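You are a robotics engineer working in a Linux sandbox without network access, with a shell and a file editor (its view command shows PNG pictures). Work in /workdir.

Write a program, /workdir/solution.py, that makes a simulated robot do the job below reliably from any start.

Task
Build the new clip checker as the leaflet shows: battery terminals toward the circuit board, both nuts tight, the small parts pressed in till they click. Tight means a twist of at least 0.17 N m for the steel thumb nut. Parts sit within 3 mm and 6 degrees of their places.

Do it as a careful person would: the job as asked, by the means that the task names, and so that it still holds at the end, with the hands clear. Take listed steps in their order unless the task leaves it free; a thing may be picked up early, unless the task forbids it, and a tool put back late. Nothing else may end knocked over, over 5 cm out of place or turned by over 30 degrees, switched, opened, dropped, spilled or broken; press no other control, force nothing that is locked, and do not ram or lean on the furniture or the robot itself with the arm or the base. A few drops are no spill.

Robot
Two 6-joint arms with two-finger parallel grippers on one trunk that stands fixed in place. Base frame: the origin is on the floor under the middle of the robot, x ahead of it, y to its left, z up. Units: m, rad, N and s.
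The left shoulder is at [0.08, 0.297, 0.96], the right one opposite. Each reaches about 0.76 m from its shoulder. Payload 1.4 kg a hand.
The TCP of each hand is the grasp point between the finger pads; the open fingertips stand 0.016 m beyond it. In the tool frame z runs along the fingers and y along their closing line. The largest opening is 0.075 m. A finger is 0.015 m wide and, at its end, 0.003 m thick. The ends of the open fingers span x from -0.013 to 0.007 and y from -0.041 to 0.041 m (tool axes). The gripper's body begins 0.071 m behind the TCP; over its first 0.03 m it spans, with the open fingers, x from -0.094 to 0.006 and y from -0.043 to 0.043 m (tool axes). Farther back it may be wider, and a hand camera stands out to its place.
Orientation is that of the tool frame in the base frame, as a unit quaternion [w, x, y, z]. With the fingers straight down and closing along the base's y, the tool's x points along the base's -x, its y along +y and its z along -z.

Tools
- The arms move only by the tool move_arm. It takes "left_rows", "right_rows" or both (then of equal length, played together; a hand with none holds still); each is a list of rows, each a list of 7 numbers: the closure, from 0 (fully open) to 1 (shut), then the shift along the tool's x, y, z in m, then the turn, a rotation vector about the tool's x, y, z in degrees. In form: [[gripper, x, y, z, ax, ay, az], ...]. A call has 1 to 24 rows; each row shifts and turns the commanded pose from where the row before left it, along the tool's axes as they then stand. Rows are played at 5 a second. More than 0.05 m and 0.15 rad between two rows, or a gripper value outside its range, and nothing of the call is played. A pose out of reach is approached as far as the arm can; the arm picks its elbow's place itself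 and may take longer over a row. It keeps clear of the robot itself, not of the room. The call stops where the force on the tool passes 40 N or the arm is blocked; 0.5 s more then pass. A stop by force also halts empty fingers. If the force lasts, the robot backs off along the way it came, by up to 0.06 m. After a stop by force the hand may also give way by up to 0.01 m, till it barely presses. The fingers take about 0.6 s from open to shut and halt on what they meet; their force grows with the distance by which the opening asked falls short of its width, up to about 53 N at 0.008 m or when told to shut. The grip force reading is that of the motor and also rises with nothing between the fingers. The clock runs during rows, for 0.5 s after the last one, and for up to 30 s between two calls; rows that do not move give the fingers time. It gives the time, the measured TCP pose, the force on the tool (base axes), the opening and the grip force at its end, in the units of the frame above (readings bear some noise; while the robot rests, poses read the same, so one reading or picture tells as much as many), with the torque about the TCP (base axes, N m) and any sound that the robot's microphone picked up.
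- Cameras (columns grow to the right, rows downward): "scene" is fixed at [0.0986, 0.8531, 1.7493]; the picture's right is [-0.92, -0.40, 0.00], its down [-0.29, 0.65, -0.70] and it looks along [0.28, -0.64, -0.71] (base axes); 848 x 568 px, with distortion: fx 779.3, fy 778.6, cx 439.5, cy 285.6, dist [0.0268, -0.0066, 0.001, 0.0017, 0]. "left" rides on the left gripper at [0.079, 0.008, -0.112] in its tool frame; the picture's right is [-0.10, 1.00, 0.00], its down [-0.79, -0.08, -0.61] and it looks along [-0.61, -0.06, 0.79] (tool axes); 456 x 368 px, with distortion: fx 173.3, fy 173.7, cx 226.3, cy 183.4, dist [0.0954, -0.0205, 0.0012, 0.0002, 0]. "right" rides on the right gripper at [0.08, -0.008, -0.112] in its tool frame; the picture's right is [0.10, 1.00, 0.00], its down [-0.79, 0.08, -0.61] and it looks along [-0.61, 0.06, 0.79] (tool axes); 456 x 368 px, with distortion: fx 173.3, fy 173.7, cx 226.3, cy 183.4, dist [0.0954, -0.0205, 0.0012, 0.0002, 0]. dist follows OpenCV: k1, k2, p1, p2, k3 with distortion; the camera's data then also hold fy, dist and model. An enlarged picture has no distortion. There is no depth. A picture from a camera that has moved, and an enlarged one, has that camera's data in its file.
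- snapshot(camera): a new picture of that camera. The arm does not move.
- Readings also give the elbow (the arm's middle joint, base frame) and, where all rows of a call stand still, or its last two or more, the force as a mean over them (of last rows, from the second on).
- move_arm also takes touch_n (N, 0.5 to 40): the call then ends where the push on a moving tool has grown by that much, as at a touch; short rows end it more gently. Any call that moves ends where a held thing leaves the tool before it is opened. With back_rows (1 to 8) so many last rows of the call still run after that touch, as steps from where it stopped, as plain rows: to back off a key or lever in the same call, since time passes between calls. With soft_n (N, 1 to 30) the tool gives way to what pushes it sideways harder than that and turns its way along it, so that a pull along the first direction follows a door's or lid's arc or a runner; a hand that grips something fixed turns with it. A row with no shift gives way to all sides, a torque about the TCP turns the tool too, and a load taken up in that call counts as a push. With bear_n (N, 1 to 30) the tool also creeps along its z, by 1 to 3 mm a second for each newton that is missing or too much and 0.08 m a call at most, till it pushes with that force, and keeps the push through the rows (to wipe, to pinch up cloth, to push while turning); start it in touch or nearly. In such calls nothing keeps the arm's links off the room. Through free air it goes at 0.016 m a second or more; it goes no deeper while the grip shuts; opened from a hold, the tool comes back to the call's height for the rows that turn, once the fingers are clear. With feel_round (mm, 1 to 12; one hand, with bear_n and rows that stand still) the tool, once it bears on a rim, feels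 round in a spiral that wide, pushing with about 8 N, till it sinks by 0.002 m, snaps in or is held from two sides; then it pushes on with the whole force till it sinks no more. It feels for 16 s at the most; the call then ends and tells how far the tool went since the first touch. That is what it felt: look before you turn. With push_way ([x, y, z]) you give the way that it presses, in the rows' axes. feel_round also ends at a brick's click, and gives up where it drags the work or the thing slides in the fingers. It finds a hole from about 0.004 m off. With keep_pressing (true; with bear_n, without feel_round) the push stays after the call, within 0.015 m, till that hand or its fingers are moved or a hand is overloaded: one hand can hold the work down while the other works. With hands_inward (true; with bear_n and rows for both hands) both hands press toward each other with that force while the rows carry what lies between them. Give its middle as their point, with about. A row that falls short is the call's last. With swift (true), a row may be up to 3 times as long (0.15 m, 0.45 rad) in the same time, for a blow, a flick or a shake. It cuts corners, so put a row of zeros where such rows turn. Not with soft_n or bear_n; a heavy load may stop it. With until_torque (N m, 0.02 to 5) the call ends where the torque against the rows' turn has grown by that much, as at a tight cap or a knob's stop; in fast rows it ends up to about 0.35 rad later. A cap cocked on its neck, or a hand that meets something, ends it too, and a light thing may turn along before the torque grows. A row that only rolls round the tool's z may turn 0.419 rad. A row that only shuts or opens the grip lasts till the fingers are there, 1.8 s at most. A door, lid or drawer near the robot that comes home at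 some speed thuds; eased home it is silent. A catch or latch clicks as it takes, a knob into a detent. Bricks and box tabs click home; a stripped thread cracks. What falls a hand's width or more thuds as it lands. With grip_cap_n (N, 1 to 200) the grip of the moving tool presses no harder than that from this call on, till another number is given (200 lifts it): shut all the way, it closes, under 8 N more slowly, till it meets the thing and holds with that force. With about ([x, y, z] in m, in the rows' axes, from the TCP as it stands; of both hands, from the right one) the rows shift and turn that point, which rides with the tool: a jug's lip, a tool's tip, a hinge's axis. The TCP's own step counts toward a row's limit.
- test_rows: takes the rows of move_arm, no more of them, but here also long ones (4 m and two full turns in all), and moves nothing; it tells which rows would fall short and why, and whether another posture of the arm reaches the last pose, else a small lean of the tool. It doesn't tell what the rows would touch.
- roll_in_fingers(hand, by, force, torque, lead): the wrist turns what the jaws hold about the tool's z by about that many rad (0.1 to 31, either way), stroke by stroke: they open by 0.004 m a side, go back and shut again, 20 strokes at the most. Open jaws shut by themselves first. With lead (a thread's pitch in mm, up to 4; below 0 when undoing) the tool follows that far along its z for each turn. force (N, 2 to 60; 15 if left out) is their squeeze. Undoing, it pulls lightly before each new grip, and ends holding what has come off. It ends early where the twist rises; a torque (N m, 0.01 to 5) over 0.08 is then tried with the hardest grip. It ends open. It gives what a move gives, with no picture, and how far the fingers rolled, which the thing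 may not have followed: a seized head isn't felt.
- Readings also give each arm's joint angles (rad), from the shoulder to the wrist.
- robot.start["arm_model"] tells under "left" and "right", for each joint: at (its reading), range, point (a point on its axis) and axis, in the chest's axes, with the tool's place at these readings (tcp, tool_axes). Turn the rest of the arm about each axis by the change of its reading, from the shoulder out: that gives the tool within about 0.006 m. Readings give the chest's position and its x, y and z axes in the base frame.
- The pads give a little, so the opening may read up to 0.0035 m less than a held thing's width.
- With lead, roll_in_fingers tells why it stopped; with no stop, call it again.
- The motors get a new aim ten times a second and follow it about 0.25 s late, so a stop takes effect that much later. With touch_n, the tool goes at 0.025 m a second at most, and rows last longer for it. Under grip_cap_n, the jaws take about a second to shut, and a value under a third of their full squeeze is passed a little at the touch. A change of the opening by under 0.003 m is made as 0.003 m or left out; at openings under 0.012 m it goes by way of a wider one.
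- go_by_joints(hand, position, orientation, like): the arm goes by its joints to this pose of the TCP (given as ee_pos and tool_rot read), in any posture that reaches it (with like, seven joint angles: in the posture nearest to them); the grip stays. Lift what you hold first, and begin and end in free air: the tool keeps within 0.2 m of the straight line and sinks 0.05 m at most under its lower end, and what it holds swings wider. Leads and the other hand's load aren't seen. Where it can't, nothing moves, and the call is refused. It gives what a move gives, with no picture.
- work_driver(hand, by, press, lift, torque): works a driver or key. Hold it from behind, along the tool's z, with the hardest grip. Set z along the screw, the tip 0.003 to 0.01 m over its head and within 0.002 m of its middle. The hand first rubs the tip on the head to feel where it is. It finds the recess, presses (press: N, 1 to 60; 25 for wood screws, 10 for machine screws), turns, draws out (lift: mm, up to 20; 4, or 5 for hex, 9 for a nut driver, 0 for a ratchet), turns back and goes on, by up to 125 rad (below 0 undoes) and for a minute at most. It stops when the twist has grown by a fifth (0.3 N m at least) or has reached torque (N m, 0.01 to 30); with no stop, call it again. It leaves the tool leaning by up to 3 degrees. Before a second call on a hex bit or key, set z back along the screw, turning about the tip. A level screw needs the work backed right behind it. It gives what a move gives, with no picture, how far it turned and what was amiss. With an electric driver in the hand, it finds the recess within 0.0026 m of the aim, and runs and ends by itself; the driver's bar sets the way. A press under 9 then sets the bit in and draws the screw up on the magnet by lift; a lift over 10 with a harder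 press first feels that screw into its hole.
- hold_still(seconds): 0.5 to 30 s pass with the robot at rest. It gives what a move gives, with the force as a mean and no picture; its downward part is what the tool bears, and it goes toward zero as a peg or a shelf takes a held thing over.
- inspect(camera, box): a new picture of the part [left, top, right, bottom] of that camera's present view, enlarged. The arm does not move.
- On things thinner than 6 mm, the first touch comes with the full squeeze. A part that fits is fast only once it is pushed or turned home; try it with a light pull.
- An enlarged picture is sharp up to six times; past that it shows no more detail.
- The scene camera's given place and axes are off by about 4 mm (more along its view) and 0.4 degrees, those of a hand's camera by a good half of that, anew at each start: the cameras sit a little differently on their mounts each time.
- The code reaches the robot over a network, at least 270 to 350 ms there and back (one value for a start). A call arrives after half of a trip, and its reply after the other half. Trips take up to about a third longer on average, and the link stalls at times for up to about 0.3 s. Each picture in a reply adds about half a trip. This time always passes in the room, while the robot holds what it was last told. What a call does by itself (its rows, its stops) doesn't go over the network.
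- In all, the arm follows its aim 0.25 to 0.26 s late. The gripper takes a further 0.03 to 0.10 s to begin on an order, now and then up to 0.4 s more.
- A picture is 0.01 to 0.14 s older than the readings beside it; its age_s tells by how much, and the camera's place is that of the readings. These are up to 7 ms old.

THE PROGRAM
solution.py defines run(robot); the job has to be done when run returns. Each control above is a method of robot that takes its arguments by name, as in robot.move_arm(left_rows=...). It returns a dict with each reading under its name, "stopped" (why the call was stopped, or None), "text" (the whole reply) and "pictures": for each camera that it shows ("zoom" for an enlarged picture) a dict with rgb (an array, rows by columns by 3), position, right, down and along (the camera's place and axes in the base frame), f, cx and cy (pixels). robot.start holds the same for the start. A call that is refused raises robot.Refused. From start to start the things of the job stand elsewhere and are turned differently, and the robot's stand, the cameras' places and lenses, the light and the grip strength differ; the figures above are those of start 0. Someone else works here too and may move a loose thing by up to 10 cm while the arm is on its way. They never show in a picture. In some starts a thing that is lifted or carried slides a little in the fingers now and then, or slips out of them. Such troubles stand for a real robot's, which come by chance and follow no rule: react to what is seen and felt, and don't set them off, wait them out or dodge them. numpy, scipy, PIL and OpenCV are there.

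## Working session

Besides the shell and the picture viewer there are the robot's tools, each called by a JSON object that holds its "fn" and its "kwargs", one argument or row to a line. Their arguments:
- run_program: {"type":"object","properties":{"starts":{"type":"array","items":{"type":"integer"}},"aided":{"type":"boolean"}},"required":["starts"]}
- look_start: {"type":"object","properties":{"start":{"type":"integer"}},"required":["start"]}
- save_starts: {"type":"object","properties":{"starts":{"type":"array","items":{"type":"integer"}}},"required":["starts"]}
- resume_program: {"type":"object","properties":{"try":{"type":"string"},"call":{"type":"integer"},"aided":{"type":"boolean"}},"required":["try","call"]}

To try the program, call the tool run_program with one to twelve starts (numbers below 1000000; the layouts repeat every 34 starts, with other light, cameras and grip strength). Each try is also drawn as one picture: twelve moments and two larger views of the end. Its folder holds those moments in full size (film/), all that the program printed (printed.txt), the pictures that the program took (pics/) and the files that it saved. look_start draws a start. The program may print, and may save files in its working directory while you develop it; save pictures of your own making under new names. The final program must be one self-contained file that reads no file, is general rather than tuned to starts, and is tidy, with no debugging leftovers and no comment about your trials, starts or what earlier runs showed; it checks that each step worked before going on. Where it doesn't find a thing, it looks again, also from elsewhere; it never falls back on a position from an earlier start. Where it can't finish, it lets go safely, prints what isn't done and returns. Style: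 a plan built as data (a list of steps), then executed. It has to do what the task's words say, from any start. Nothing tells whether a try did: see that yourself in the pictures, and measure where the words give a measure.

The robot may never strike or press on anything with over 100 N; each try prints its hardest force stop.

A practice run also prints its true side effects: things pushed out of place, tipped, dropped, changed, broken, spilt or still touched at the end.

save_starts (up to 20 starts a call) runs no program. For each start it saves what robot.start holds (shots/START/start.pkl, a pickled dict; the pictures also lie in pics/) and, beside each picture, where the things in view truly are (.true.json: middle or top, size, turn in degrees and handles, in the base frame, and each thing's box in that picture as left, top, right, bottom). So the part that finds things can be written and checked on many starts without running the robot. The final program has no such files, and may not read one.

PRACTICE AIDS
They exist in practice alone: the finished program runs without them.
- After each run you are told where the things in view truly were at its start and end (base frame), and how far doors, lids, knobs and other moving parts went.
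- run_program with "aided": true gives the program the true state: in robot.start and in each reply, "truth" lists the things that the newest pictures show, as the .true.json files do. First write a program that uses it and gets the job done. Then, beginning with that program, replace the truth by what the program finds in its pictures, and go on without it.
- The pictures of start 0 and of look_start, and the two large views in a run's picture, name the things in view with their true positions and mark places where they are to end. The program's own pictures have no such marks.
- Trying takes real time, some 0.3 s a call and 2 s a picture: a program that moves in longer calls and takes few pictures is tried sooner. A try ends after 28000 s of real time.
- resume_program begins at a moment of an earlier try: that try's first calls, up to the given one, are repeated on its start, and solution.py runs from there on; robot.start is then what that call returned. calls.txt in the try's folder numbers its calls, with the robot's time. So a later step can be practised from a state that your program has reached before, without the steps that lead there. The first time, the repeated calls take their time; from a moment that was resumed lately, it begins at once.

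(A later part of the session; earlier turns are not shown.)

{"fn": "run_program", "kwargs": {
  "starts": [1]
}}

```text
start 1: the program ran to its end; ended at 12 s after 18 calls; force stops 0; side effects: none; picture: runs/004_start1/film.png
truly, at the start (base frame, m): ballast block middle [0.239, -0.073, 0.753], turned 37.0 degrees; block battery middle [0.485, -0.082, 0.758], turned -179.0 degrees; circuit board middle [0.578, -0.037, 0.757], turned 34.0 degrees; checker panel middle [0.472, 0.213, 0.757], turned 0.0 degrees; plug-in relay middle [0.519, -0.195, 0.759], turned -10.0 degrees; buzzer middle [0.353, -0.129, 0.758], turned 144.0 degrees; test nest middle [0.297, 0.199, 0.761], turned 92.0 degrees; rocker unit middle [0.361, 0.063, 0.759], turned -136.0 degrees; test key top middle [0.268, 0.107, 0.758], turned -20.0 degrees; orange lamp lens middle [0.283, -0.145, 0.757], turned 151.0 degrees; green lamp lens middle [0.584, -0.252, 0.747], turned 131.0 degrees; red lamp lens middle [0.398, -0.167, 0.757], turned -23.0 degrees; steel thumb nut middle [0.491, 0.299, 0.747], turned 174.0 degrees; steel thumb nut middle [0.346, 0.171, 0.757], turned 126.0 degrees; folded blue t-shirt middle [0.397, -0.349, 0.77], turned -89.0 degrees; folded green t-shirt middle [0.403, -0.344, 0.75], turned -91.0 degrees
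truly, at the end (base frame, m): ballast block middle [0.239, -0.073, 0.753], turned 37.0 degrees; block battery middle [0.485, -0.082, 0.758], turned -179.0 degrees; circuit board middle [0.578, -0.037, 0.757], turned 34.0 degrees; checker panel middle [0.472, 0.213, 0.757], turned 0.0 degrees; plug-in relay middle [0.519, -0.195, 0.759], turned -10.0 degrees; buzzer middle [0.353, -0.129, 0.758], turned 144.0 degrees; test nest middle [0.297, 0.199, 0.761], turned 92.0 degrees; rocker unit middle [0.361, 0.063, 0.759], turned -136.0 degrees; test key top middle [0.268, 0.107, 0.758], turned -20.0 degrees; orange lamp lens middle [0.283, -0.145, 0.757], turned 151.0 degrees; green lamp lens middle [0.584, -0.252, 0.747], turned 131.0 degrees; red lamp lens middle [0.398, -0.167, 0.757], turned -23.0 degrees; steel thumb nut middle [0.491, 0.299, 0.747], turned 174.0 degrees; steel thumb nut middle [0.346, 0.171, 0.757], turned 126.0 degrees; folded blue t-shirt middle [0.397, -0.349, 0.77], turned -89.0 degrees; orange t-shirt middle [0.411, 0.401, 0.77], its own corners (two of the hem, then the upper outer ends) [[0.357, 0.383, 0.741], [0.369, 0.446, 0.741], [0.398, 0.497, 0.741], [0.457, 0.379, 0.745]], the middle of its top edge [0.4, 0.454, 0.771], 21% lying open
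\nchest axes: [[1.0, 0.0, 0.0], [0.0, 1.0, 0.0], [0.0, 0.0, 1.0]]', 'clock': 10.2, 'left_ee_pos': [0.3236, 0.2301, 0.9425], 'left_tool_rot': [0.005, -0.002, 1.0, -0.006], 'left_force': [0.9, 0.2, 1.0], 'left_mean force': [0.27, -0.07, 0.97], 'left_moment': [0.0, 0.03, 0.0], 'left_gripper_width': 0.0749, 'left_finger_force': 0.1, 'left_joint angles': [0.218, 0.162, 0.0, 1.798, 1.169, 1.562, 0.222], 'left_elbow': [0.121, 0.2861, 1.221], 'right_ee_pos': [0.2935, -0.4137, 0.9672], 'right_tool_rot': [-0.001, 0.001, 1.0, -0.008], 'right_force': [-0.4, -0.6, -0.2], 'right_mean force': [0.08, 0.18, -0.08], 'right_moment': [0.01, 0.0, 0.01], 'right_gripper_width': 0.0749, 'right_finger_force': 0.0, 'right_joint angles': [-0.38, 0.103, 0.0, 1.768, 1.267, 1.587, -0.379], 'right_elbow': [0.1041, -0.3171, 1.2232], 'chest position': [-0.0002, -0.0001, 0.96], 'chest axes': [[1.0, 0.0, 0.0], [0.0, 1.0, 0.0], [0.0, 0.0, 1.0]], 'pictures': {}}
{'stopped': None, 'text': 'clock: 11.3\nleft_ee_pos: [0.3235, 0.2301, 0.9425]\nleft_tool_rot: [0.005, -0.002, 1.0, -0.006]\nleft_force: [-0.3, -0.7, 1.8]\nleft_moment: [-0.03, 0.01, 0.03]\nleft_gripper_width: 0.0749\nleft_finger_force: 0.0\nleft_joint angles: [0.218, 0.162, 0.0, 1.798, 1.169, 1.562, 0.222]\nleft_elbow: [0.121, 0.2861, 1.221]\nright_ee_pos: [0.2996, -0.3512, 0.9979]\nright_tool_rot: [-0.003, -0.001, 1.0, 0.0]\nright_force: [-3.1, 0.4, -2.7]\nright_moment: [-0.01, -0.05, 0.03]\nright_gripper_width: 0.0749\nright_finger_force: 0.1\nright_joint angles: [-0.178, 0.07, 0.0, 1.684, 1.396, 1.573, -0.18]\nright_elbow: [0.0981, -0.307, 1.223]\nchest position: [-0.0002, -0.0001, 0.96]\nchest axes: [[1.0, 0.0, 0.0], [0.0, 1.0, 0.0], [0.0, 0.0, 1.0]]', 'clock': 11.3, 'left_ee_pos': [0.3235, 0.2301, 0.9425], 'left_tool_rot': [0.005, -0.002, 1.0,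 -0.006], 'left_force': [-0.3, -0.7, 1.8], 'left_moment': [-0.03, 0.01, 0.03], 'left_gripper_width': 0.0749, 'left_finger_force': 0.0, 'left_joint angles': [0.218, 0.162, 0.0, 1.798, 1.169, 1.562, 0.222], 'left_elbow': [0.121, 0.2861, 1.221], 'right_ee_pos': [0.2996, -0.3512, 0.9979], 'right_tool_rot': [-0.003, -0.001, 1.0, 0.0], 'right_force': [-3.1, 0.4, -2.7], 'right_moment': [-0.01, -0.05, 0.03], 'right_gripper_width': 0.0749, 'right_finger_force': 0.1, 'right_joint angles': [-0.178, 0.07, 0.0, 1.684, 1.396, 1.573, -0.18], 'right_elbow': [0.0981, -0.307, 1.223], 'chest position': [-0.0002, -0.0001, 0.96], 'chest axes': [[1.0, 0.0, 0.0], [0.0, 1.0, 0.0], [0.0, 0.0, 1.0]], 'pictures': {}}
```

```bash
cd /workdir; cut -c1-700 runs/004_start1/printed.txt | head -90; ls runs/004_start1/pics; cat runs/004_start1/calls.txt
```

```text
/workdir/runs/004_start1 2 ['.link', 'solution.py', 'printed.txt', 'pics']
10 inspects 13.41854977607727
move 1.6275570392608643
clock: 6.5
left_ee_pos: [0.3241, 0.2295, 0.9425]
left_tool_rot: [0.007, -0.001, 1.0, -0.006]
left_force: [0.6, 0.1, 1.3]
left_moment: [0.0, 0.08, -0.01]
left_gripper_width: 0.0749
left_finger_force: 0.1
left_joint angles: [0.22, 0.162, 0.0, 1.796, 1.168, 1.562, 0.222]
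left_elbow: [0.121, 0.2861, 1.221]
right_ee_pos: [0.2935, -0.4137, 0.9672]
right_tool_rot: [-0.001, 0.001, 1.0, -0.008]
right_force: [-0.3, 0.1, 0.1]
right_moment: [0.02, -0.03, -0.01]
right_gripper_width: 0.0749
right_finger_force: 0.1
right_joint angles: [-0.38, 0.103, 0.0, 1.768, 1.267, 1.587, -0.379]
right_elbow: [0.1041, -0.3171, 1.2232]
left joints allow a turn about the tool's z of: [2.443, -1.92]
chest position: [-0.0002, -0.0001, 0.96]
chest axes: [[1.0, 0.0, 0.0], [0.0, 1.0, 0.0], [0.0, 0.0, 1.0]]
dict_keys(['stopped', 'text', 'clock', 'left_ee_pos', 'left_tool_rot', 'left_force', 'left_moment', 'left_gripper_width', 'left_finger_force', 'left_joint angles', 'left_elbow', 'right_ee_pos', 'right_tool_rot', 'right_force', 'right_moment', 'right_gripper_width', 'right_finger_force', 'right_joint angles', 'right_elbow', "left joints allow a turn about the tool's z of", 'chest position', 'chest axes', 'pictures']) dict_keys([])
4.93 times; it has an f, cx and cy of its own dict_keys(['stopped', 'text', '4.93 times; it has an f, cx and cy of its own', 'pictures']) {'position': array([0.2435, 0.2398, 1.0533]), 'right': array([ 0.0937,  0.9956, -0.0112]), 'down': array([ 0.7809, -0.0665,  0.6211]), 'along': array([ 0.6177, -0.0669, -0.7836]), 'f': 854.8, 'cx': 219.6, 'cy': 164.0, 'age_s': 0.044, 'rgb': (373, 456, 3)}
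1.86 times; it has an f, cx and cy of its own {'position': array([0.2435, 0.2395, 1.0533]), 'right': array([ 0.0942,  0.9955, -0.0111]), 'down': array([ 0.7811, -0.067 ,  0.6208]), 'along': array([ 0.6173, -0.0671, -0.7839]), 'f': 321.8, 'cx': 225.2, 'cy': 187.0, 'age_s': 0.042, 'rgb': (373, 456, 3)}
1.09 times; it has an f, cx and cy of its own {'position': array([0.2435, 0.2395, 1.0533]), 'right': array([ 0.0942,  0.9955, -0.0111]), 'down': array([ 0.7812, -0.067 ,  0.6207]), 'along': array([ 0.6173, -0.0671, -0.7839]), 'f': 188.7, 'cx': 226.5, 'cy': 186.2, 'age_s': 0.03, 'rgb': (373, 456, 3)}
taken dict_keys(['stopped', 'text', 'taken', 'pictures'])
{'stopped': None, 'text': 'left hand would fall short: row 1, 2 (row 1: joint 4 at its end (1 is at the shoulder); short by 0.103 m and 0.0 rad; no clear posture reaches the last pose from here)', 'left hand would fall short': 'row 1, 2 (row 1: joint 4 at its end (1 is at the shoulder); short by 0.103 m and 0.0 rad; no clear posture reaches the last pose from here)', 'pictures': {}}
{'stopped': None, 'text': 'clock: 10.2\nleft_ee_pos: [0.3236, 0.2301, 0.9425]\nleft_tool_rot: [0.005, -0.002, 1.0, -0.006]\nleft_force: [0.9, 0.2, 1.0]\nleft_mean force: [0.27, -0.07, 0.97]\nleft_moment: [0.0, 0.03, 0.0]\nleft_gripper_width: 0.0749\nleft_finger_force: 0.1\nleft_joint angles: [0.218, 0.162, 0.0, 1.798, 1.169, 1.562, 0.222]\nleft_elbow: [0.121, 0.2861, 1.221]\nright_ee_pos: [0.2935, -0.4137, 0.9672]\nright_tool_rot: [-0.001, 0.001, 1.0, -0.008]\nright_force: [-0.4, -0.6, -0.2]\nright_mean force: [0.08, 0.18, -0.08]\nright_moment: [0.01, 0.0, 0.01]\nright_gripper_width: 0.0749\nright_finger_force: 0.0\nright_joint angles: [-0.38, 0.103, 0.0, 1.768, 1.267, 1.587, -0.379]\nright_
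{'stopped': None, 'text': 'clock: 11.3\nleft_ee_pos: [0.3235, 0.2301, 0.9425]\nleft_tool_rot: [0.005, -0.002, 1.0, -0.006]\nleft_force: [-0.3, -0.7, 1.8]\nleft_moment: [-0.03, 0.01, 0.03]\nleft_gripper_width: 0.0749\nleft_finger_force: 0.0\nleft_joint angles: [0.218, 0.162, 0.0, 1.798, 1.169, 1.562, 0.222]\nleft_elbow: [0.121, 0.2861, 1.221]\nright_ee_pos: [0.2996, -0.3512, 0.9979]\nright_tool_rot: [-0.003, -0.001, 1.0, 0.0]\nright_force: [-3.1, 0.4, -2.7]\nright_moment: [-0.01, -0.05, 0.03]\nright_gripper_width: 0.0749\nright_finger_force: 0.1\nright_joint angles: [-0.178, 0.07, 0.0, 1.684, 1.396, 1.573, -0.18]\nright_elbow: [0.0981, -0.307, 1.223]\nchest position: [-0.0002, -0.0001, 0.96]\
000_left.json
000_left.png
000_right.json
000_right.png
000_scene.json
000_scene.png
001_zoom.json
001_zoom.png
002_zoom.json
002_zoom.png
003_zoom.json
003_zoom.png
004_zoom.json
004_zoom.png
005_zoom.json
005_zoom.png
006_zoom.json
006_zoom.png
007_zoom.json
007_zoom.png
008_zoom.json
008_zoom.png
009_zoom.json
009_zoom.png
010_zoom.json
010_zoom.png
013_zoom.json
013_zoom.png
014_zoom.json
014_zoom.png
015_zoom.json
015_zoom.png
016_left.json
016_left.png
1 0.2 s inspect
2 0.7 s inspect
3 1.3 s inspect
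4 1.9 s inspect
5 2.4 s inspect
6 3.0 s inspect
7 3.5 s inspect
8 3.9 s inspect
9 4.5 s inspect
10 4.9 s inspect
11 6.5 s move_arm
12 6.9 s inspect
13 7.4 s inspect
14 7.8 s inspect
15 8.3 s snapshot
16 8.9 s test_rows
17 10.2 s hold_still
18 11.3 s go_by_joints
```

```bash
cd /workdir; cat > dev/mosaic.py <<'E'
import json,glob,numpy as np,cv2,sys
fs=sorted(glob.glob('runs/004_start1/pics/0*_zoom.json'))[:10]
F=4160;W=1900;H=2300;cx=-690;cy=1700
acc=np.zeros((H,W,3));w=np.zeros((H,W,1))
for f in fs:
    c=json.load(open(f));im=cv2.imread(f[:-4]+'png').astype(np.float32)
    s=F/c['f'];M=np.array([[s,0,cx-s*c['cx']],[0,s,cy-s*c['cy']]])
    acc+=cv2.warpAffine(im,M,(W,H));w+=cv2.warpAffine(np.ones(im.shape[:2],np.float32),M,(W,H))[...,None]
im=(acc/np.maximum(w,1e-3))
im=np.clip(im*1.4,0,255).astype(np.uint8)
M=cv2.getRotationMatrix2D((W/2,H/2),52,1);M[:,2]+=(300,0)
im=cv2.warpAffine(im,M,(2600,2300))
ys,xs=np.nonzero(im.sum(2)>0);im=im[ys.min():ys.max(),xs.min():xs.max()]
print(im.shape)
cv2.imwrite('dev/leaflet.png',im)
E
python3 dev/mosaic.py
```

```text
(1656, 2320, 3)
```

View /workdir/dev/leaflet.png

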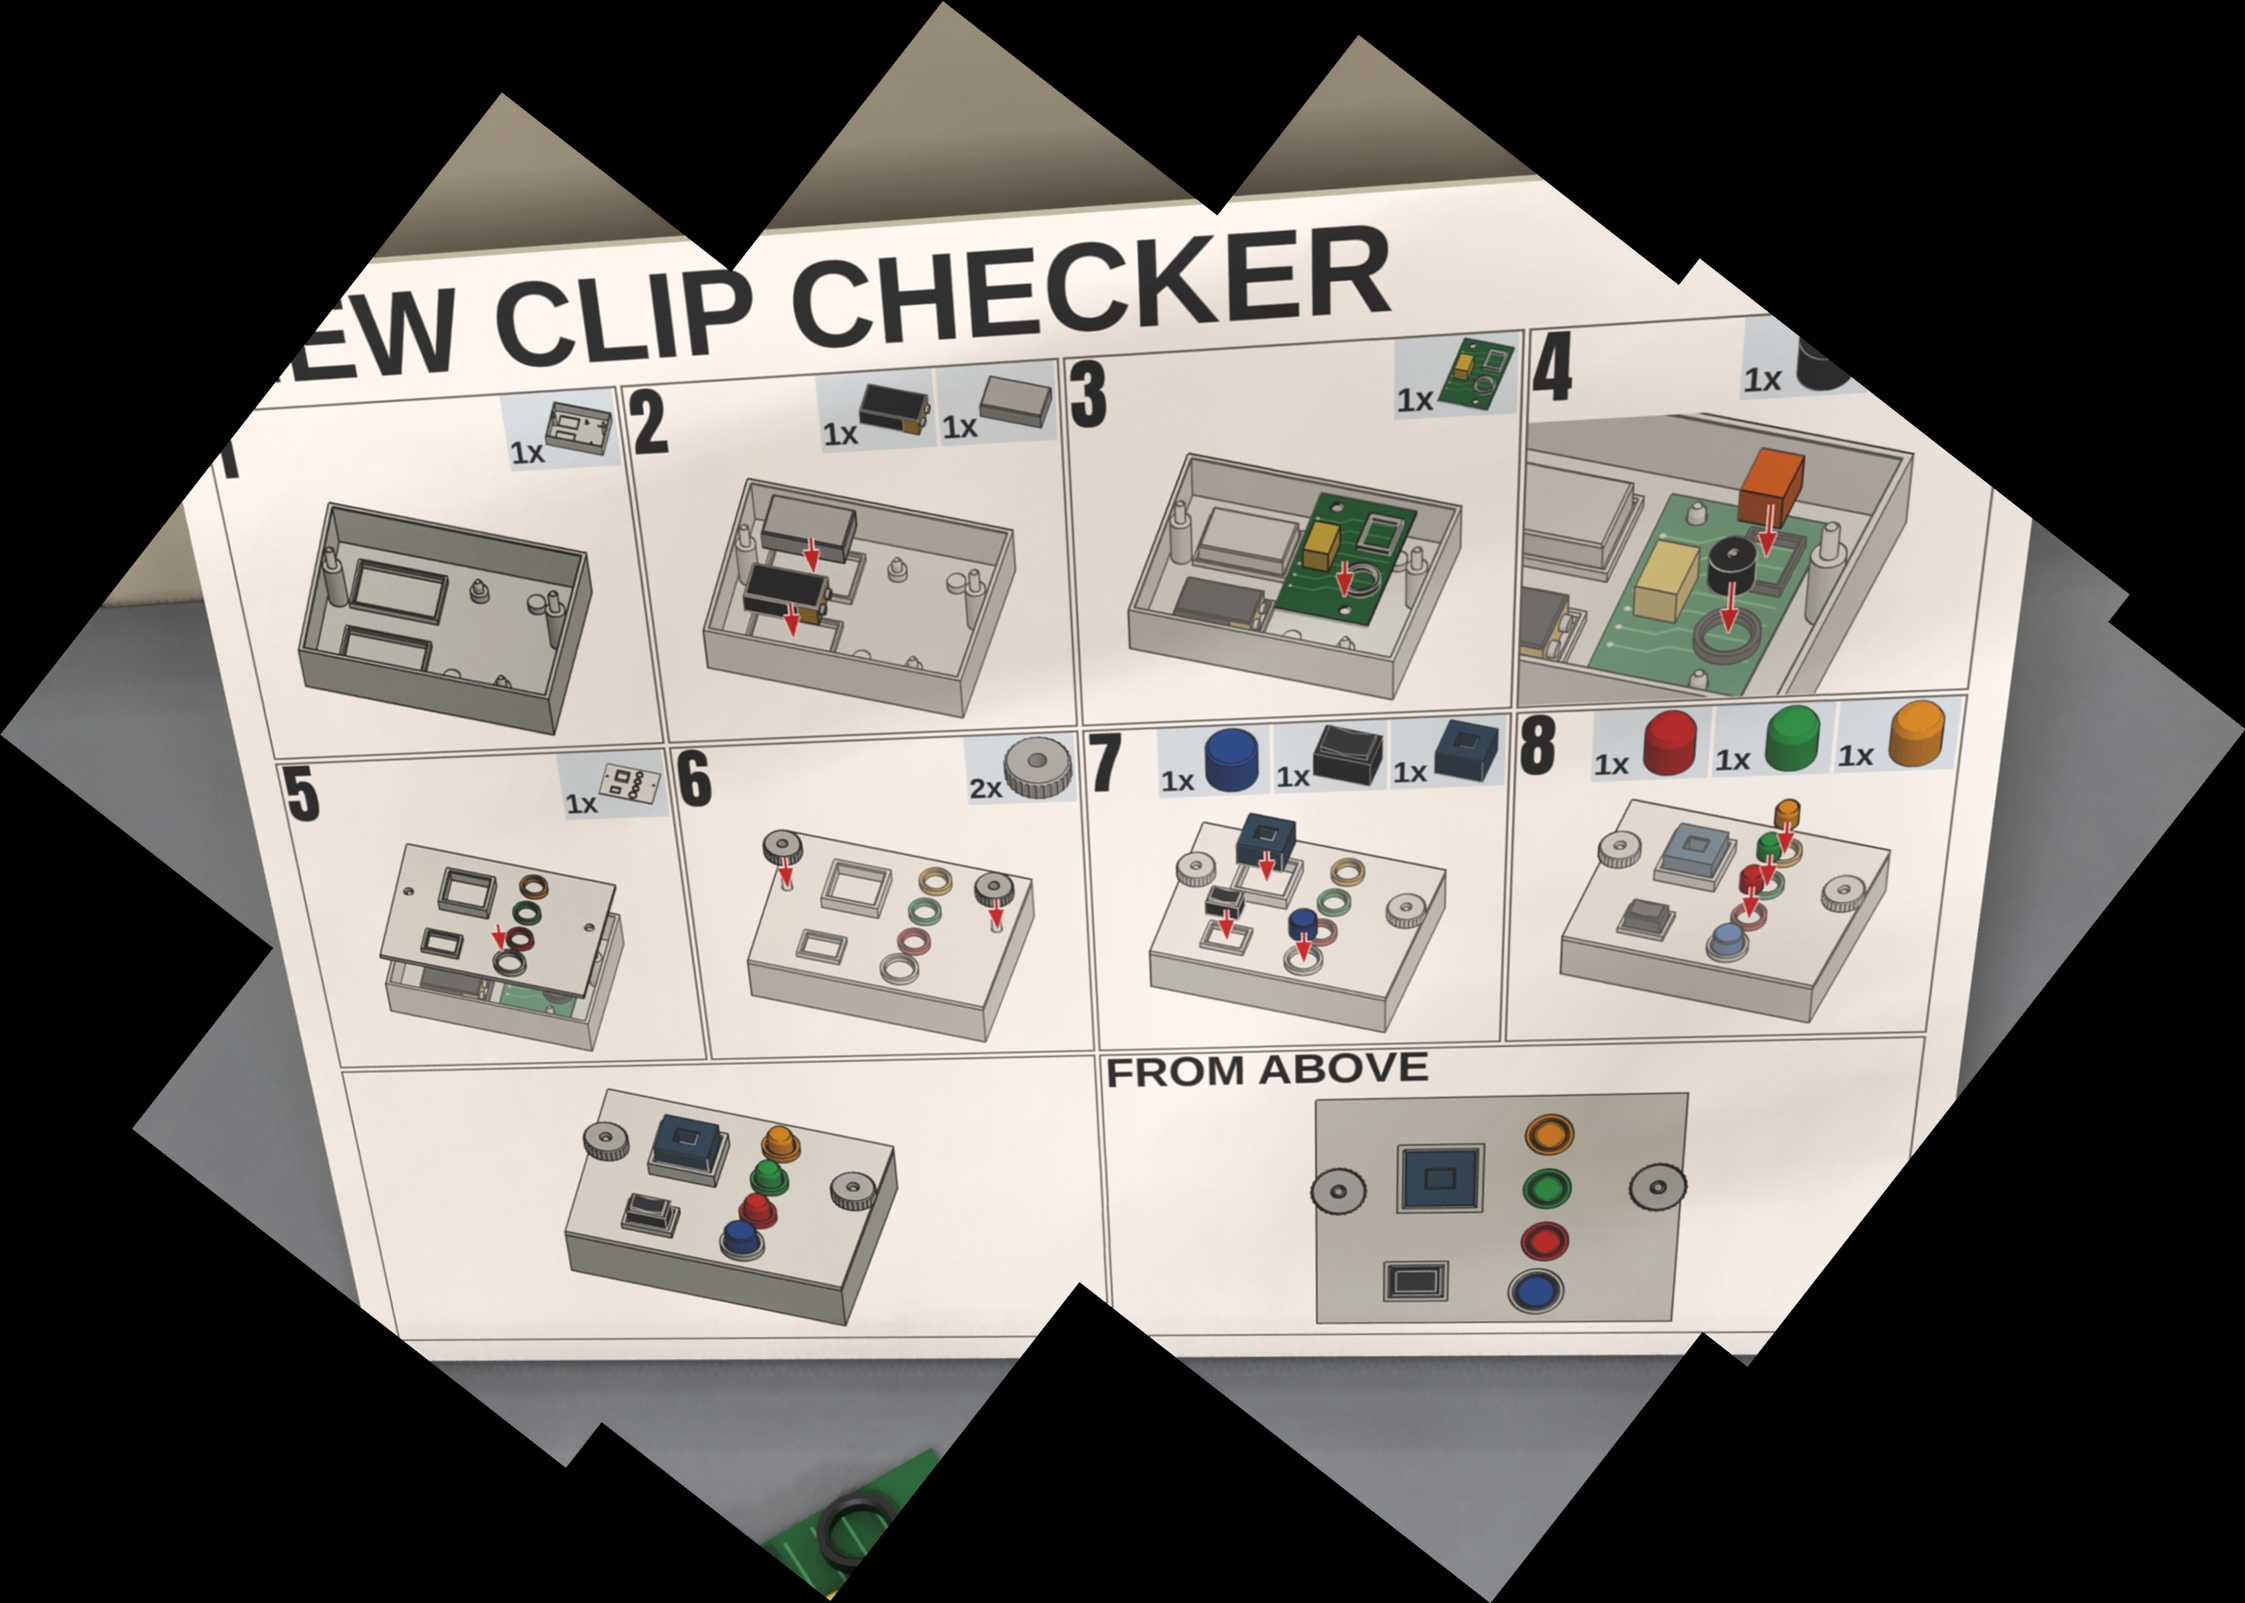

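```bash
cd /workdir
python3 - <<'E'
import pickle,numpy as np
np.set_printoptions(precision=4,suppress=True,linewidth=150)
from scipy.spatial.transform import Rotation as Rt
def zero(m,q):
    P=[np.array(p) for p in m['point']];A=[np.array(a) for a in m['axis']]
    tcp=np.array(m['tcp']);R=np.array(m['tool_axes']).T
    for i in range(7):
        if i==2: continue
        r=Rt.from_rotvec(A[i]/np.linalg.norm(A[i])*(q[i]-m['at'][i])).as_matrix()
        for j in range(i+1,7):
            P[j]=P[i]+r@(P[j]-P[i]);A[j]=r@A[j]
        tcp=P[i]+r@(tcp-P[i]);R=r@R
    return np.array(P),np.array(A),tcp,R
for i in (0,5,9):
  s=pickle.load(open(f'/workdir/shots/{i}/start.pkl','rb'))
  for h in ('left','right'):
    P,A,t,R=zero(s['arm_model'][h],[0,0,0,np.pi/2,np.pi/2,np.pi/2,0])
    print(i,h);print(np.c_[P,A][[0,1,3,4,5,6]] if i==0 else P[[3,4,5,6]].ravel());print(t,R.ravel())
import sys;sys.path.insert(0,'/workdir/dev')
E
```

```text
0 left
[[ 0.06    0.3    -0.0409  0.      0.     -1.    ]
 [ 0.08    0.3     0.      0.      1.      0.    ]
 [ 0.08    0.3     0.264   0.      1.     -0.    ]
 [ 0.325   0.3     0.3241  0.      1.     -0.    ]
 [ 0.3645  0.2999  0.25    1.     -0.      0.    ]
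 [ 0.325   0.3     0.2148 -0.     -0.0001  1.    ]]
[0.281  0.3    0.0837] [-1.      0.0001  0.      0.0001  1.      0.0001 -0.      0.0001 -1.    ]
0 right
[[ 0.06   -0.3    -0.0409  0.      0.      1.    ]
 [ 0.08   -0.3     0.     -0.      1.      0.    ]
 [ 0.08   -0.2999  0.264  -0.      1.     -0.    ]
 [ 0.325  -0.3     0.324  -0.      1.     -0.    ]
 [ 0.3645 -0.3     0.2499 -1.      0.      0.0002]
 [ 0.325  -0.3     0.2147 -0.0001 -0.     -1.    ]]
[ 0.281  -0.3     0.0837] [-1.     -0.0001 -0.0001 -0.      1.     -0.      0.0001 -0.     -1.    ]
5 left
[0.08   0.2999 0.264  0.325  0.3    0.324  0.3645 0.3    0.25   0.325  0.3    0.2147]
[0.281  0.3    0.0837] [-1.      0.0001 -0.      0.0001  1.     -0.0001  0.     -0.0001 -1.    ]
5 right
[ 0.08   -0.3     0.264   0.325  -0.3     0.324   0.3644 -0.3     0.25    0.325  -0.3     0.2147]
[ 0.281  -0.3001  0.0837] [-1.     -0.      0.0001  0.      1.     -0.0001 -0.0001 -0.0001 -1.    ]
9 left
[0.0799 0.3    0.264  0.325  0.3    0.324  0.3645 0.3001 0.25   0.3249 0.3    0.2147]
[0.281  0.3    0.0837] [-1.     -0.0001 -0.     -0.0001  1.     -0.0001  0.     -0.0001 -1.    ]
9 right
[ 0.08   -0.3     0.2639  0.3249 -0.3     0.324   0.3645 -0.3     0.25    0.325  -0.3     0.2147]
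[ 0.2809 -0.3     0.0837] [-1.     -0.0001 -0.     -0.0001  1.      0.      0.      0.     -1.    ]
```

```bash
cd /workdir; cat > dev/kin.py <<'E'
import numpy as np
from scipy.spatial.transform import Rotation
SIDE = {'left': 1.0, 'right': -1.0}
LOW = np.array([-2.583, -1.535, 0.26, -1.535, 0.035, -2.059])
HIGH = np.array([3.019, 2.059, 3.054, 1.535, 3.106, 2.059])
UPPER, FORE, FORE_RISE = 0.264, np.hypot(0.245, 0.06), np.arctan2(0.06, 0.245)
WRIST_DROP, WRIST_TO_TCP = 0.074, np.array([0.044, 0.0, 0.1663])
DOWN = np.diag([-1.0, 1.0, -1.0])

def rot(axis, angle):
    a = np.asarray(angle, float); c, s = np.cos(a), np.sin(a)
    i, j, k = axis, (axis + 1) % 3, (axis + 2) % 3
    R = np.zeros(a.shape + (3, 3))
    R[..., i, i] = 1; R[..., j, j] = c; R[..., k, k] = c; R[..., k, j] = s; R[..., j, k] = -s
    return R
def pose(R=np.eye(3), p=(0, 0, 0)):
    R = np.asarray(R, float); p = np.asarray(p, float)
    T = np.zeros(np.broadcast_shapes(R.shape[:-2], p.shape[:-1]) + (4, 4))
    T[..., :3, :3] = R; T[..., :3, 3] = p; T[..., 3, 3] = 1
    return T
inv = np.linalg.inv
def rotvec(R): return Rotation.from_matrix(R[:3,:3]).as_rotvec()
def expm(v): return Rotation.from_rotvec(v).as_matrix()
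def fk(hand, q):
    q = np.asarray(q, float); s = SIDE[hand]
    Rz = rot(2, -s * q[..., 0])
    a, b = q[..., 1], q[..., 1] + q[..., 2] - np.pi / 2 - FORE_RISE
    pitch = q[..., 1] + q[..., 2] + q[..., 3] - np.pi
    r = 0.02 + UPPER * np.sin(a) + FORE * np.cos(b) - WRIST_DROP * np.sin(pitch)
    z = 0.96 + UPPER * np.cos(a) - FORE * np.sin(b) - WRIST_DROP * np.cos(pitch)
    C = Rz[..., :, 0] * r[..., None] + np.stack([0.06 + 0 * z, 0.3 * s + 0 * z, z], -1)
    R = Rz @ rot(1, pitch) @ rot(0, s * (q[..., 4] - np.pi / 2)) @ rot(2, s * q[..., 5]) @ DOWN
    return pose(R, C + R @ WRIST_TO_TCP)
def ik(hand, T):
    s = SIDE[hand]; R = T[..., :3, :3]
    C = T[..., :3, 3] - R @ WRIST_TO_TCP - np.array([0.06, 0.3 * s, 0.96])
    az = np.arctan2(C[..., 1], C[..., 0])
    M = rot(2, -az) @ R @ DOWN
    pitch = np.arctan2(M[..., 0, 2], M[..., 2, 2])
    lean = -np.arcsin(np.clip(M[..., 1, 2], -1, 1))
    roll = np.arctan2(M[..., 1, 0], M[..., 1, 1])
    r = np.hypot(C[..., 0], C[..., 1]) - 0.02 + WRIST_DROP * np.sin(pitch)
    z = C[..., 2] + WRIST_DROP * np.cos(pitch)
    d = np.hypot(r, z)
    bend = np.arccos(np.clip((d * d - UPPER ** 2 - FORE ** 2) / (2 * UPPER * FORE), -1, 1))
    q2 = np.arctan2(r, z) - np.arctan2(FORE * np.sin(bend), UPPER + FORE * np.cos(bend))
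    q3 = bend + FORE_RISE
    q = np.stack([-s * az, q2, q3, pitch + np.pi - q2 - q3, np.pi / 2 + s * lean, s * roll], -1)
    margin = np.minimum(q - LOW, HIGH - q).min(-1)
    return q, margin
def read_pose(r, hand):
    w, x, y, z = r[hand + '_tool_rot']
    return pose(Rotation.from_quat([x, y, z, w]).as_matrix(), r[hand + '_ee_pos'])
def read_q(r, hand):
    return np.delete(np.array(r[hand + '_joint angles']), 2)
def step_row(A, B, g):
    D = inv(A) @ B
    return [float(g)] + [float(v) for v in D[:3, 3]] + [float(v) for v in np.degrees(rotvec(D))]
def diff(A,B):
    return np.r_[(B[:3,3]-A[:3,3])*1000, np.degrees(rotvec(B[:3,:3]@A[:3,:3].T))]
def lean_pose(p, heading, pitch, roll=0):
    """heading: base yaw of the tool's -x; pitch outward"""
    return pose(rot(2, np.radians(heading)) @ rot(1, -np.radians(pitch)) @ rot(0,np.radians(roll)) @ DOWN, p)
E
python3 - <<'E'
import sys,pickle;sys.path.insert(0,'/workdir/dev')
from kin import *
np.set_printoptions(precision=4,suppress=True,linewidth=150)
for i in (0,5,9):
  s=pickle.load(open(f'/workdir/shots/{i}/start.pkl','rb'))
  for h in ('left','right'):
    T=read_pose(s,h);q=read_q(s,h)
    print(diff(T,fk(h,q)),ik(h,T)[0]-q)
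rng=np.random.default_rng(0)
q=rng.uniform([-1,0,.5,-1,.5,-2],[1,1,2,1,2.5,2],(1000,6))
for h in SIDE: print(np.abs(ik(h,fk(h,q))[0]-q).max())
E
cat > solution.py <<'E'
import sys,time,pickle; sys.path.insert(0,'/workdir/dev')
from kin import *
np.set_printoptions(precision=2,suppress=True,linewidth=170)
def run(robot):
    h='left'
    T0=lean_pose([0.42,0.10,0.87],-25,15)
    x,y,z,w=Rotation.from_matrix(T0[:3,:3]).as_quat()
    t=time.time()
    r=robot.go_by_joints(hand=h,position=list(T0[:3,3]),orientation=[w,x,y,z])
    cmd=T0.copy()
    def show(tag,r):
        nonlocal t
        print(f"{tag:10s} clk{r['clock']:.1f} real{time.time()-t:.1f} cmd",diff(T0,cmd)[:3],'err',diff(cmd,read_pose(r,h)),'dq',(read_q(r,h)-ik(h,cmd)[0])*1000,'F',r[h+'_force'],r['stopped']); t=time.time()
    show('go',r)
    def mv(tag,ds,**k):
        nonlocal cmd
        rows=[]
        for d in ds:
            N=cmd.copy();N[:3,3]+=np.array(d)/1000
            rows.append(step_row(cmd,N,0));cmd=N
        show(tag,robot.move_arm(left_rows=rows,**k))
    show('hold',robot.hold_still(seconds=1))
    show('hold',robot.hold_still(seconds=3))
    for i in range(3): mv('zero',[[0,0,0]])
    for i in range(6): mv('+y1',[[0,1,0]])
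    for i in range(8): mv('-y1',[[0,-1,0]])
    for i in range(6): mv('+x1',[[1,0,0]])
    for i in range(8): mv('-x1',[[-1,0,0]])
    for i in range(6): mv('+z1',[[0,0,1]])
    for i in range(8): mv('-z1',[[0,0,-1]])
    mv('far',[[0,30,0]]*3)
    show('hold',robot.hold_still(seconds=1))
    mv('back',[[0,-30,0]]*3)
    show('hold',robot.hold_still(seconds=1))
    mv('up',[[0,0,30]]*2)
    mv('down',[[0,0,-30]]*2)
    show('hold',robot.hold_still(seconds=1))
    mv('long',[[0,0,0]]*24)
E
```

```text
[ 0.2406 -0.1407  0.1643 -0.0173  0.0008 -0.1141] [-0.0005 -0.0011  0.0018 -0.0007  0.0003  0.0015]
[-0.6146 -0.2206 -0.2019  0.0506  0.0496 -0.003 ] [ 0.0017  0.0008 -0.0018 -0.0001  0.0005  0.0017]
[ 0.3664 -0.1048 -0.2274  0.0259 -0.0275  0.1148] [ 0.0002 -0.0011  0.0005  0.0008 -0.0006 -0.0018]
[-0.3313 -0.2574 -0.1836 -0.0196  0.0865 -0.0028] [ 0.0007 -0.0003 -0.0006 -0.0001 -0.0011  0.0007]
[-0.1299 -0.2143  0.1102  0.0151  0.0213  0.0573] [-0.0008 -0.      0.0004 -0.0008 -0.0002 -0.0018]
[ 0.0103 -0.4341 -0.3924 -0.0958  0.1496 -0.0003] [ 0.0012 -0.0015  0.0001 -0.0016  0.0007  0.0012]
6.283185307179588
6.283185307179588
```

{"fn": "run_program", "kwargs": {
  "starts": [1,3]
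}}

```text
start 1: the program ran to its end; ended at 71 s after 56 calls; force stops 0; side effects: none; picture: runs/005_start1/film.png
truly, at the start (base frame, m): ballast block middle [0.239, -0.073, 0.753], turned 37.0 degrees; block battery middle [0.485, -0.082, 0.758], turned -179.0 degrees; circuit board middle [0.578, -0.037, 0.757], turned 34.0 degrees; checker panel middle [0.472, 0.213, 0.757], turned 0.0 degrees; plug-in relay middle [0.519, -0.195, 0.759], turned -10.0 degrees; buzzer middle [0.353, -0.129, 0.758], turned 144.0 degrees; test nest middle [0.297, 0.199, 0.761], turned 92.0 degrees; rocker unit middle [0.361, 0.063, 0.759], turned -136.0 degrees; test key top middle [0.268, 0.107, 0.758], turned -20.0 degrees; orange lamp lens middle [0.283, -0.145, 0.757], turned 151.0 degrees; green lamp lens middle [0.584, -0.252, 0.747], turned 131.0 degrees; red lamp lens middle [0.398, -0.167, 0.757], turned -23.0 degrees; steel thumb nut middle [0.491, 0.299, 0.747], turned 174.0 degrees; steel thumb nut middle [0.346, 0.171, 0.757], turned 126.0 degrees; folded blue t-shirt middle [0.397, -0.349, 0.77], turned -89.0 degrees; folded green t-shirt middle [0.403, -0.344, 0.75], turned -91.0 degrees
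truly, at the end (base frame, m): ballast block middle [0.239, -0.073, 0.753], turned 37.0 degrees; block battery middle [0.485, -0.082, 0.758], turned -179.0 degrees; circuit board middle [0.578, -0.037, 0.757], turned 34.0 degrees; checker panel middle [0.472, 0.213, 0.757], turned 0.0 degrees; plug-in relay middle [0.519, -0.195, 0.759], turned -10.0 degrees; buzzer middle [0.353, -0.129, 0.758], turned 144.0 degrees; test nest middle [0.297, 0.199, 0.761], turned 92.0 degrees; rocker unit middle [0.361, 0.063, 0.759], turned -136.0 degrees; test key top middle [0.268, 0.107, 0.758], turned -20.0 degrees; orange lamp lens middle [0.283, -0.145, 0.757], turned 151.0 degrees; green lamp lens middle [0.584, -0.252, 0.747], turned 131.0 degrees; red lamp lens middle [0.398, -0.167, 0.757], turned -23.0 degrees; steel thumb nut middle [0.491, 0.299, 0.747], turned 174.0 degrees; steel thumb nut middle [0.346, 0.171, 0.757], turned 126.0 degrees; checker case middle [0.457, 0.03, 0.777], turned -90.0 degrees; assembly board middle [0.412, 0.03, 0.751], turned -90.0 degrees
2.18  1.38 -5.83 -2.85] F [-0.5, 1.7, -1.7] None
-z1        clk47.1 real1.2 cmd [-2. -2.  5.] err [-0.2   1.   -2.8   0.08  0.75 -0.05] dq [-3.82 11.16 -4.63  4.92 -5.83 -2.85] F [1.3, 0.0, -0.4] None
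-z1        clk48.1 real1.1 cmd [-2. -2.  4.] err [-0.1   0.7  -1.9   0.06  0.63 -0.05] dq [-3.82 10.06 -7.06  8.46 -5.83 -1.85] F [1.3, -1.1, -0.3] None
-z1        clk49.2 real1.0 cmd [-2. -2.  3.] err [-0.1   0.7  -0.8   0.06  0.63 -0.05] dq [-3.82  8.93 -9.48 12.   -5.83 -1.85] F [1.5, -0.5, -0.5] None
-z1        clk50.2 real1.5 cmd [-2. -2.  2.] err [ 0.4   0.6  -0.6  -0.09  0.54  0.03] dq [-3.82  7.8  -9.88  8.54 -5.83 -1.85] F [1.0, -0.1, -0.1] None
-z1        clk51.3 real1.1 cmd [-2. -2.  1.] err [ 0.2   0.5  -0.8  -0.09  0.54  0.03] dq [-2.82  6.66 -7.26  7.07 -5.83 -1.85] F [1.5, -1.0, 0.6] None
-z1        clk52.4 real1.1 cmd [-2. -2.  0.] err [ 0.1   0.5   0.2  -0.09  0.54  0.03] dq [-2.82  5.5  -9.63 10.59 -5.83 -1.85] F [2.4, -0.6, -0.5] None
-z1        clk53.5 real1.1 cmd [-2. -2. -1.] err [-0.3   0.4  -0.3  -0.09  0.54  0.03] dq [-2.82  4.33 -6.98  9.11 -5.83 -1.85] F [-1.2, 1.5, 0.2] None
-z1        clk54.6 real1.1 cmd [-2. -2. -2.] err [-0.4   0.4  -0.1  -0.12  0.43  0.03] dq [-2.82  3.14 -5.32  6.63 -5.83 -1.85] F [-0.6, 0.8, -0.1] None
far        clk56.0 real1.9 cmd [-2. 88. -2.] err [ 0.4   0.1  -2.    0.13  0.62  0.3 ] dq [  0.99  12.9  -12.01   7.1    1.61   2.83] F [7.0, -2.0, -0.1] None
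hold       clk57.9 real1.8 cmd [-2. 88. -2.] err [ 0.3   0.2  -2.4   0.35  0.57  0.33] dq [  0.99  14.9  -12.01   9.1    2.61   4.83] F [2.2, -0.7, 0.3] None
back       clk59.4 real1.8 cmd [-2. -2. -2.] err [ 0.1   0.3   0.   -0.29  0.12 -0.09] dq [-2.82 -0.86  3.68 -1.37 -5.83 -2.85] F [3.2, -0.4, 0.4] None
hold       clk61.2 real2.0 cmd [-2. -2. -2.] err [ 0.1   0.4  -0.1  -0.05  0.06 -0.17] dq [-2.82 -0.86  1.68 -1.37 -2.83 -2.85] F [-1.0, 1.3, -0.5] None
up         clk62.4 real1.8 cmd [-2. -2. 58.] err [-1.4   0.8  -4.1  -0.    0.28 -0.17] dq [-0.82 -0.03 15.78 -9.29 -2.83 -1.85] F [-2.1, 1.0, -3.9] None
down       clk63.7 real1.3 cmd [-2. -2. -2.] err [ 1.2  -1.7   2.   -0.35 -0.24 -0.21] dq [ 1.18 -2.86 -3.32 -1.37 -2.83  0.15] F [4.2, -2.4, 1.4] None
hold       clk65.5 real1.9 cmd [-2. -2. -2.] err [ 1.2  -1.5   1.9  -0.35 -0.24 -0.21] dq [ 1.18 -2.86 -3.32 -0.37 -2.83  0.15] F [1.0, -0.5, 0.8] None
long       clk71.2 real5.9 cmd [-2. -2. -2.] err [ 0.9  -1.5   1.7  -0.35 -0.24 -0.21] dq [ 1.18 -0.86 -3.32 -0.37 -2.83  0.15] F [0.8, 0.8, 0.3] None

start 3: the program ran to its end; ended at 71 s after 56 calls; force stops 0; side effects: none; picture: runs/005_start3/film.png
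truly, at the start (base frame, m): ballast block middle [0.584, -0.191, 0.748], turned 53.0 degrees; block battery middle [0.47, -0.045, 0.758], turned -98.0 degrees; circuit board middle [0.258, 0.04, 0.759], turned -75.0 degrees; checker panel middle [0.472, 0.263, 0.757], turned 0.0 degrees; plug-in relay middle [0.242, -0.16, 0.749], turned -114.0 degrees; buzzer middle [0.551, 0.171, 0.758], turned 106.0 degrees; test nest middle [0.312, -0.089, 0.761], turned 41.0 degrees; rocker unit middle [0.356, 0.046, 0.759], turned -65.0 degrees; test key top middle [0.425, -0.068, 0.758], turned 110.0 degrees; orange lamp lens middle [0.289, -0.162, 0.757], turned -86.0 degrees; green lamp lens middle [0.584, -0.071, 0.747], turned -29.0 degrees; red lamp lens middle [0.368, 0.143, 0.757], turned 85.0 degrees; steel thumb nut middle [0.245, 0.293, 0.747], turned -64.0 degrees; steel thumb nut middle [0.358, 0.241, 0.757], turned 16.0 degrees; assembly board middle [0.412, 0.08, 0.751], turned -90.0 degrees; checker case middle [0.457, 0.08, 0.777], turned -90.0 degrees
truly, at the end (base frame, m): ballast block middle [0.584, -0.191, 0.748], turned 53.0 degrees; block battery middle [0.47, -0.045, 0.758], turned -98.0 degrees; circuit board middle [0.258, 0.04, 0.759], turned -75.0 degrees; checker panel middle [0.472, 0.263, 0.757], turned 0.0 degrees; plug-in relay middle [0.242, -0.16, 0.749], turned -114.0 degrees; buzzer middle [0.551, 0.171, 0.758], turned 106.0 degrees; test nest middle [0.312, -0.089, 0.761], turned 41.0 degrees; rocker unit middle [0.356, 0.046, 0.759], turned -65.0 degrees; test key top middle [0.425, -0.068, 0.758], turned 110.0 degrees; orange lamp lens middle [0.289, -0.162, 0.757], turned -86.0 degrees; green lamp lens middle [0.584, -0.071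, 0.747], turned -29.0 degrees; red lamp lens middle [0.368, 0.143, 0.757], turned 85.0 degrees; steel thumb nut middle [0.245, 0.293, 0.747], turned -64.0 degrees; steel thumb nut middle [0.358, 0.241, 0.757], turned 16.0 degrees; checker case middle [0.457, 0.08, 0.777], turned -90.0 degrees; assembly board middle [0.412, 0.08, 0.751], turned -90.0 degrees
  8.82 -7.62 -3.83 -2.85] F [-1.4, 0.2, -2.1] None
-z1        clk46.8 real1.2 cmd [-2. -2.  5.] err [-1.3   1.   -5.    0.07  0.62 -0.18] dq [-2.82  9.16  6.37 -5.08 -3.83 -2.85] F [-0.9, 0.0, -1.4] None
-z1        clk47.9 real1.2 cmd [-2. -2.  4.] err [-1.3   0.9  -3.8   0.07  0.62 -0.18] dq [-2.82  8.06  3.94 -1.54 -3.83 -2.85] F [1.4, 0.8, -1.3] None
-z1        clk48.9 real1.2 cmd [-2. -2.  3.] err [-0.3   2.1  -2.8   0.02  0.53  0.07] dq [-5.82  4.93  2.52  0.   -3.83 -2.85] F [4.6, -2.8, 0.9] None
-z1        clk49.9 real1.4 cmd [-2. -2.  2.] err [-0.9   1.1  -1.8   0.05  0.51 -0.18] dq [-2.82  3.8   0.12  3.54 -3.83 -2.85] F [2.9, -0.7, 0.0] None
-z1        clk51.0 real1.5 cmd [-2. -2.  1.] err [-0.8   0.8  -1.3  -0.    0.28 -0.17] dq [-2.82  2.66  1.74  2.07 -3.83 -2.85] F [6.8, -3.2, 0.2] None
-z1        clk52.1 real1.3 cmd [-2. -2.  0.] err [-0.5  -0.1  -0.9  -0.11  0.31 -0.19] dq [-0.82  1.5  -0.63  1.59 -3.83 -1.85] F [-1.4, 1.4, -1.2] None
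-z1        clk53.2 real1.2 cmd [-2. -2. -1.] err [-0.4   0.3  -0.8  -0.15  0.2  -0.07] dq [-2.82  0.33  2.02 -1.89 -3.83 -1.85] F [1.6, -0.6, -0.5] None
-z1        clk54.2 real1.0 cmd [-2. -2. -2.] err [-0.6   0.3  -0.5  -0.15  0.2  -0.07] dq [-2.82 -0.86  3.68 -1.37 -3.83 -1.85] F [2.5, 0.2, 0.4] None
far        clk55.6 real1.9 cmd [-2. 88. -2.] err [ 1.   -0.2  -0.1   0.29  0.23  0.23] dq [  0.99   7.9  -10.01   7.1    4.61   4.83] F [4.7, -2.2, 1.1] None
hold       clk57.4 real1.7 cmd [-2. 88. -2.] err [ 1.    0.2  -0.3   0.43  0.32  0.24] dq [  0.99   7.9  -10.01   9.1    4.61   2.83] F [2.4, -1.7, -0.3] None
back       clk58.8 real1.4 cmd [-2. -2. -2.] err [-0.5   1.1  -0.1  -0.21 -0.13 -0.18] dq [-2.82 -7.86 11.68 -8.37 -3.83 -2.85] F [-7.1, 5.2, -1.3] None
hold       clk60.6 real1.8 cmd [-2. -2. -2.] err [-0.4   1.1   0.1  -0.33 -0.12 -0.21] dq [-2.82 -7.86 11.68 -8.37 -5.83 -4.85] F [-2.7, 1.6, -0.3] None
up         clk61.9 real1.9 cmd [-2. -2. 58.] err [-0.3   0.8  -3.6   0.02  0.4  -0.18] dq [-2.82  4.97  6.78 -4.29 -5.83 -4.85] F [-2.7, 2.3, -1.7] None
down       clk63.1 real1.5 cmd [-2. -2. -2.] err [ 0.7   0.6   3.5  -0.34 -0.11 -0.08] dq [-3.82 -7.86 -3.32  5.63 -5.83 -2.85] F [1.6, -1.1, 2.5] None
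hold       clk64.9 real2.0 cmd [-2. -2. -2.] err [ 0.   -0.3   3.4  -0.44 -0.1  -0.23] dq [-2.82 -7.86 -3.32  5.63 -5.83 -2.85] F [0.5, 0.9, 1.9] None
long       clk70.6 real6.5 cmd [-2. -2. -2.] err [-0.1  -0.2   3.2  -0.33 -0.12 -0.21] dq [-2.82 -7.86 -2.32  5.63 -5.83 -2.85] F [0.7, -0.1, 1.2] None
```

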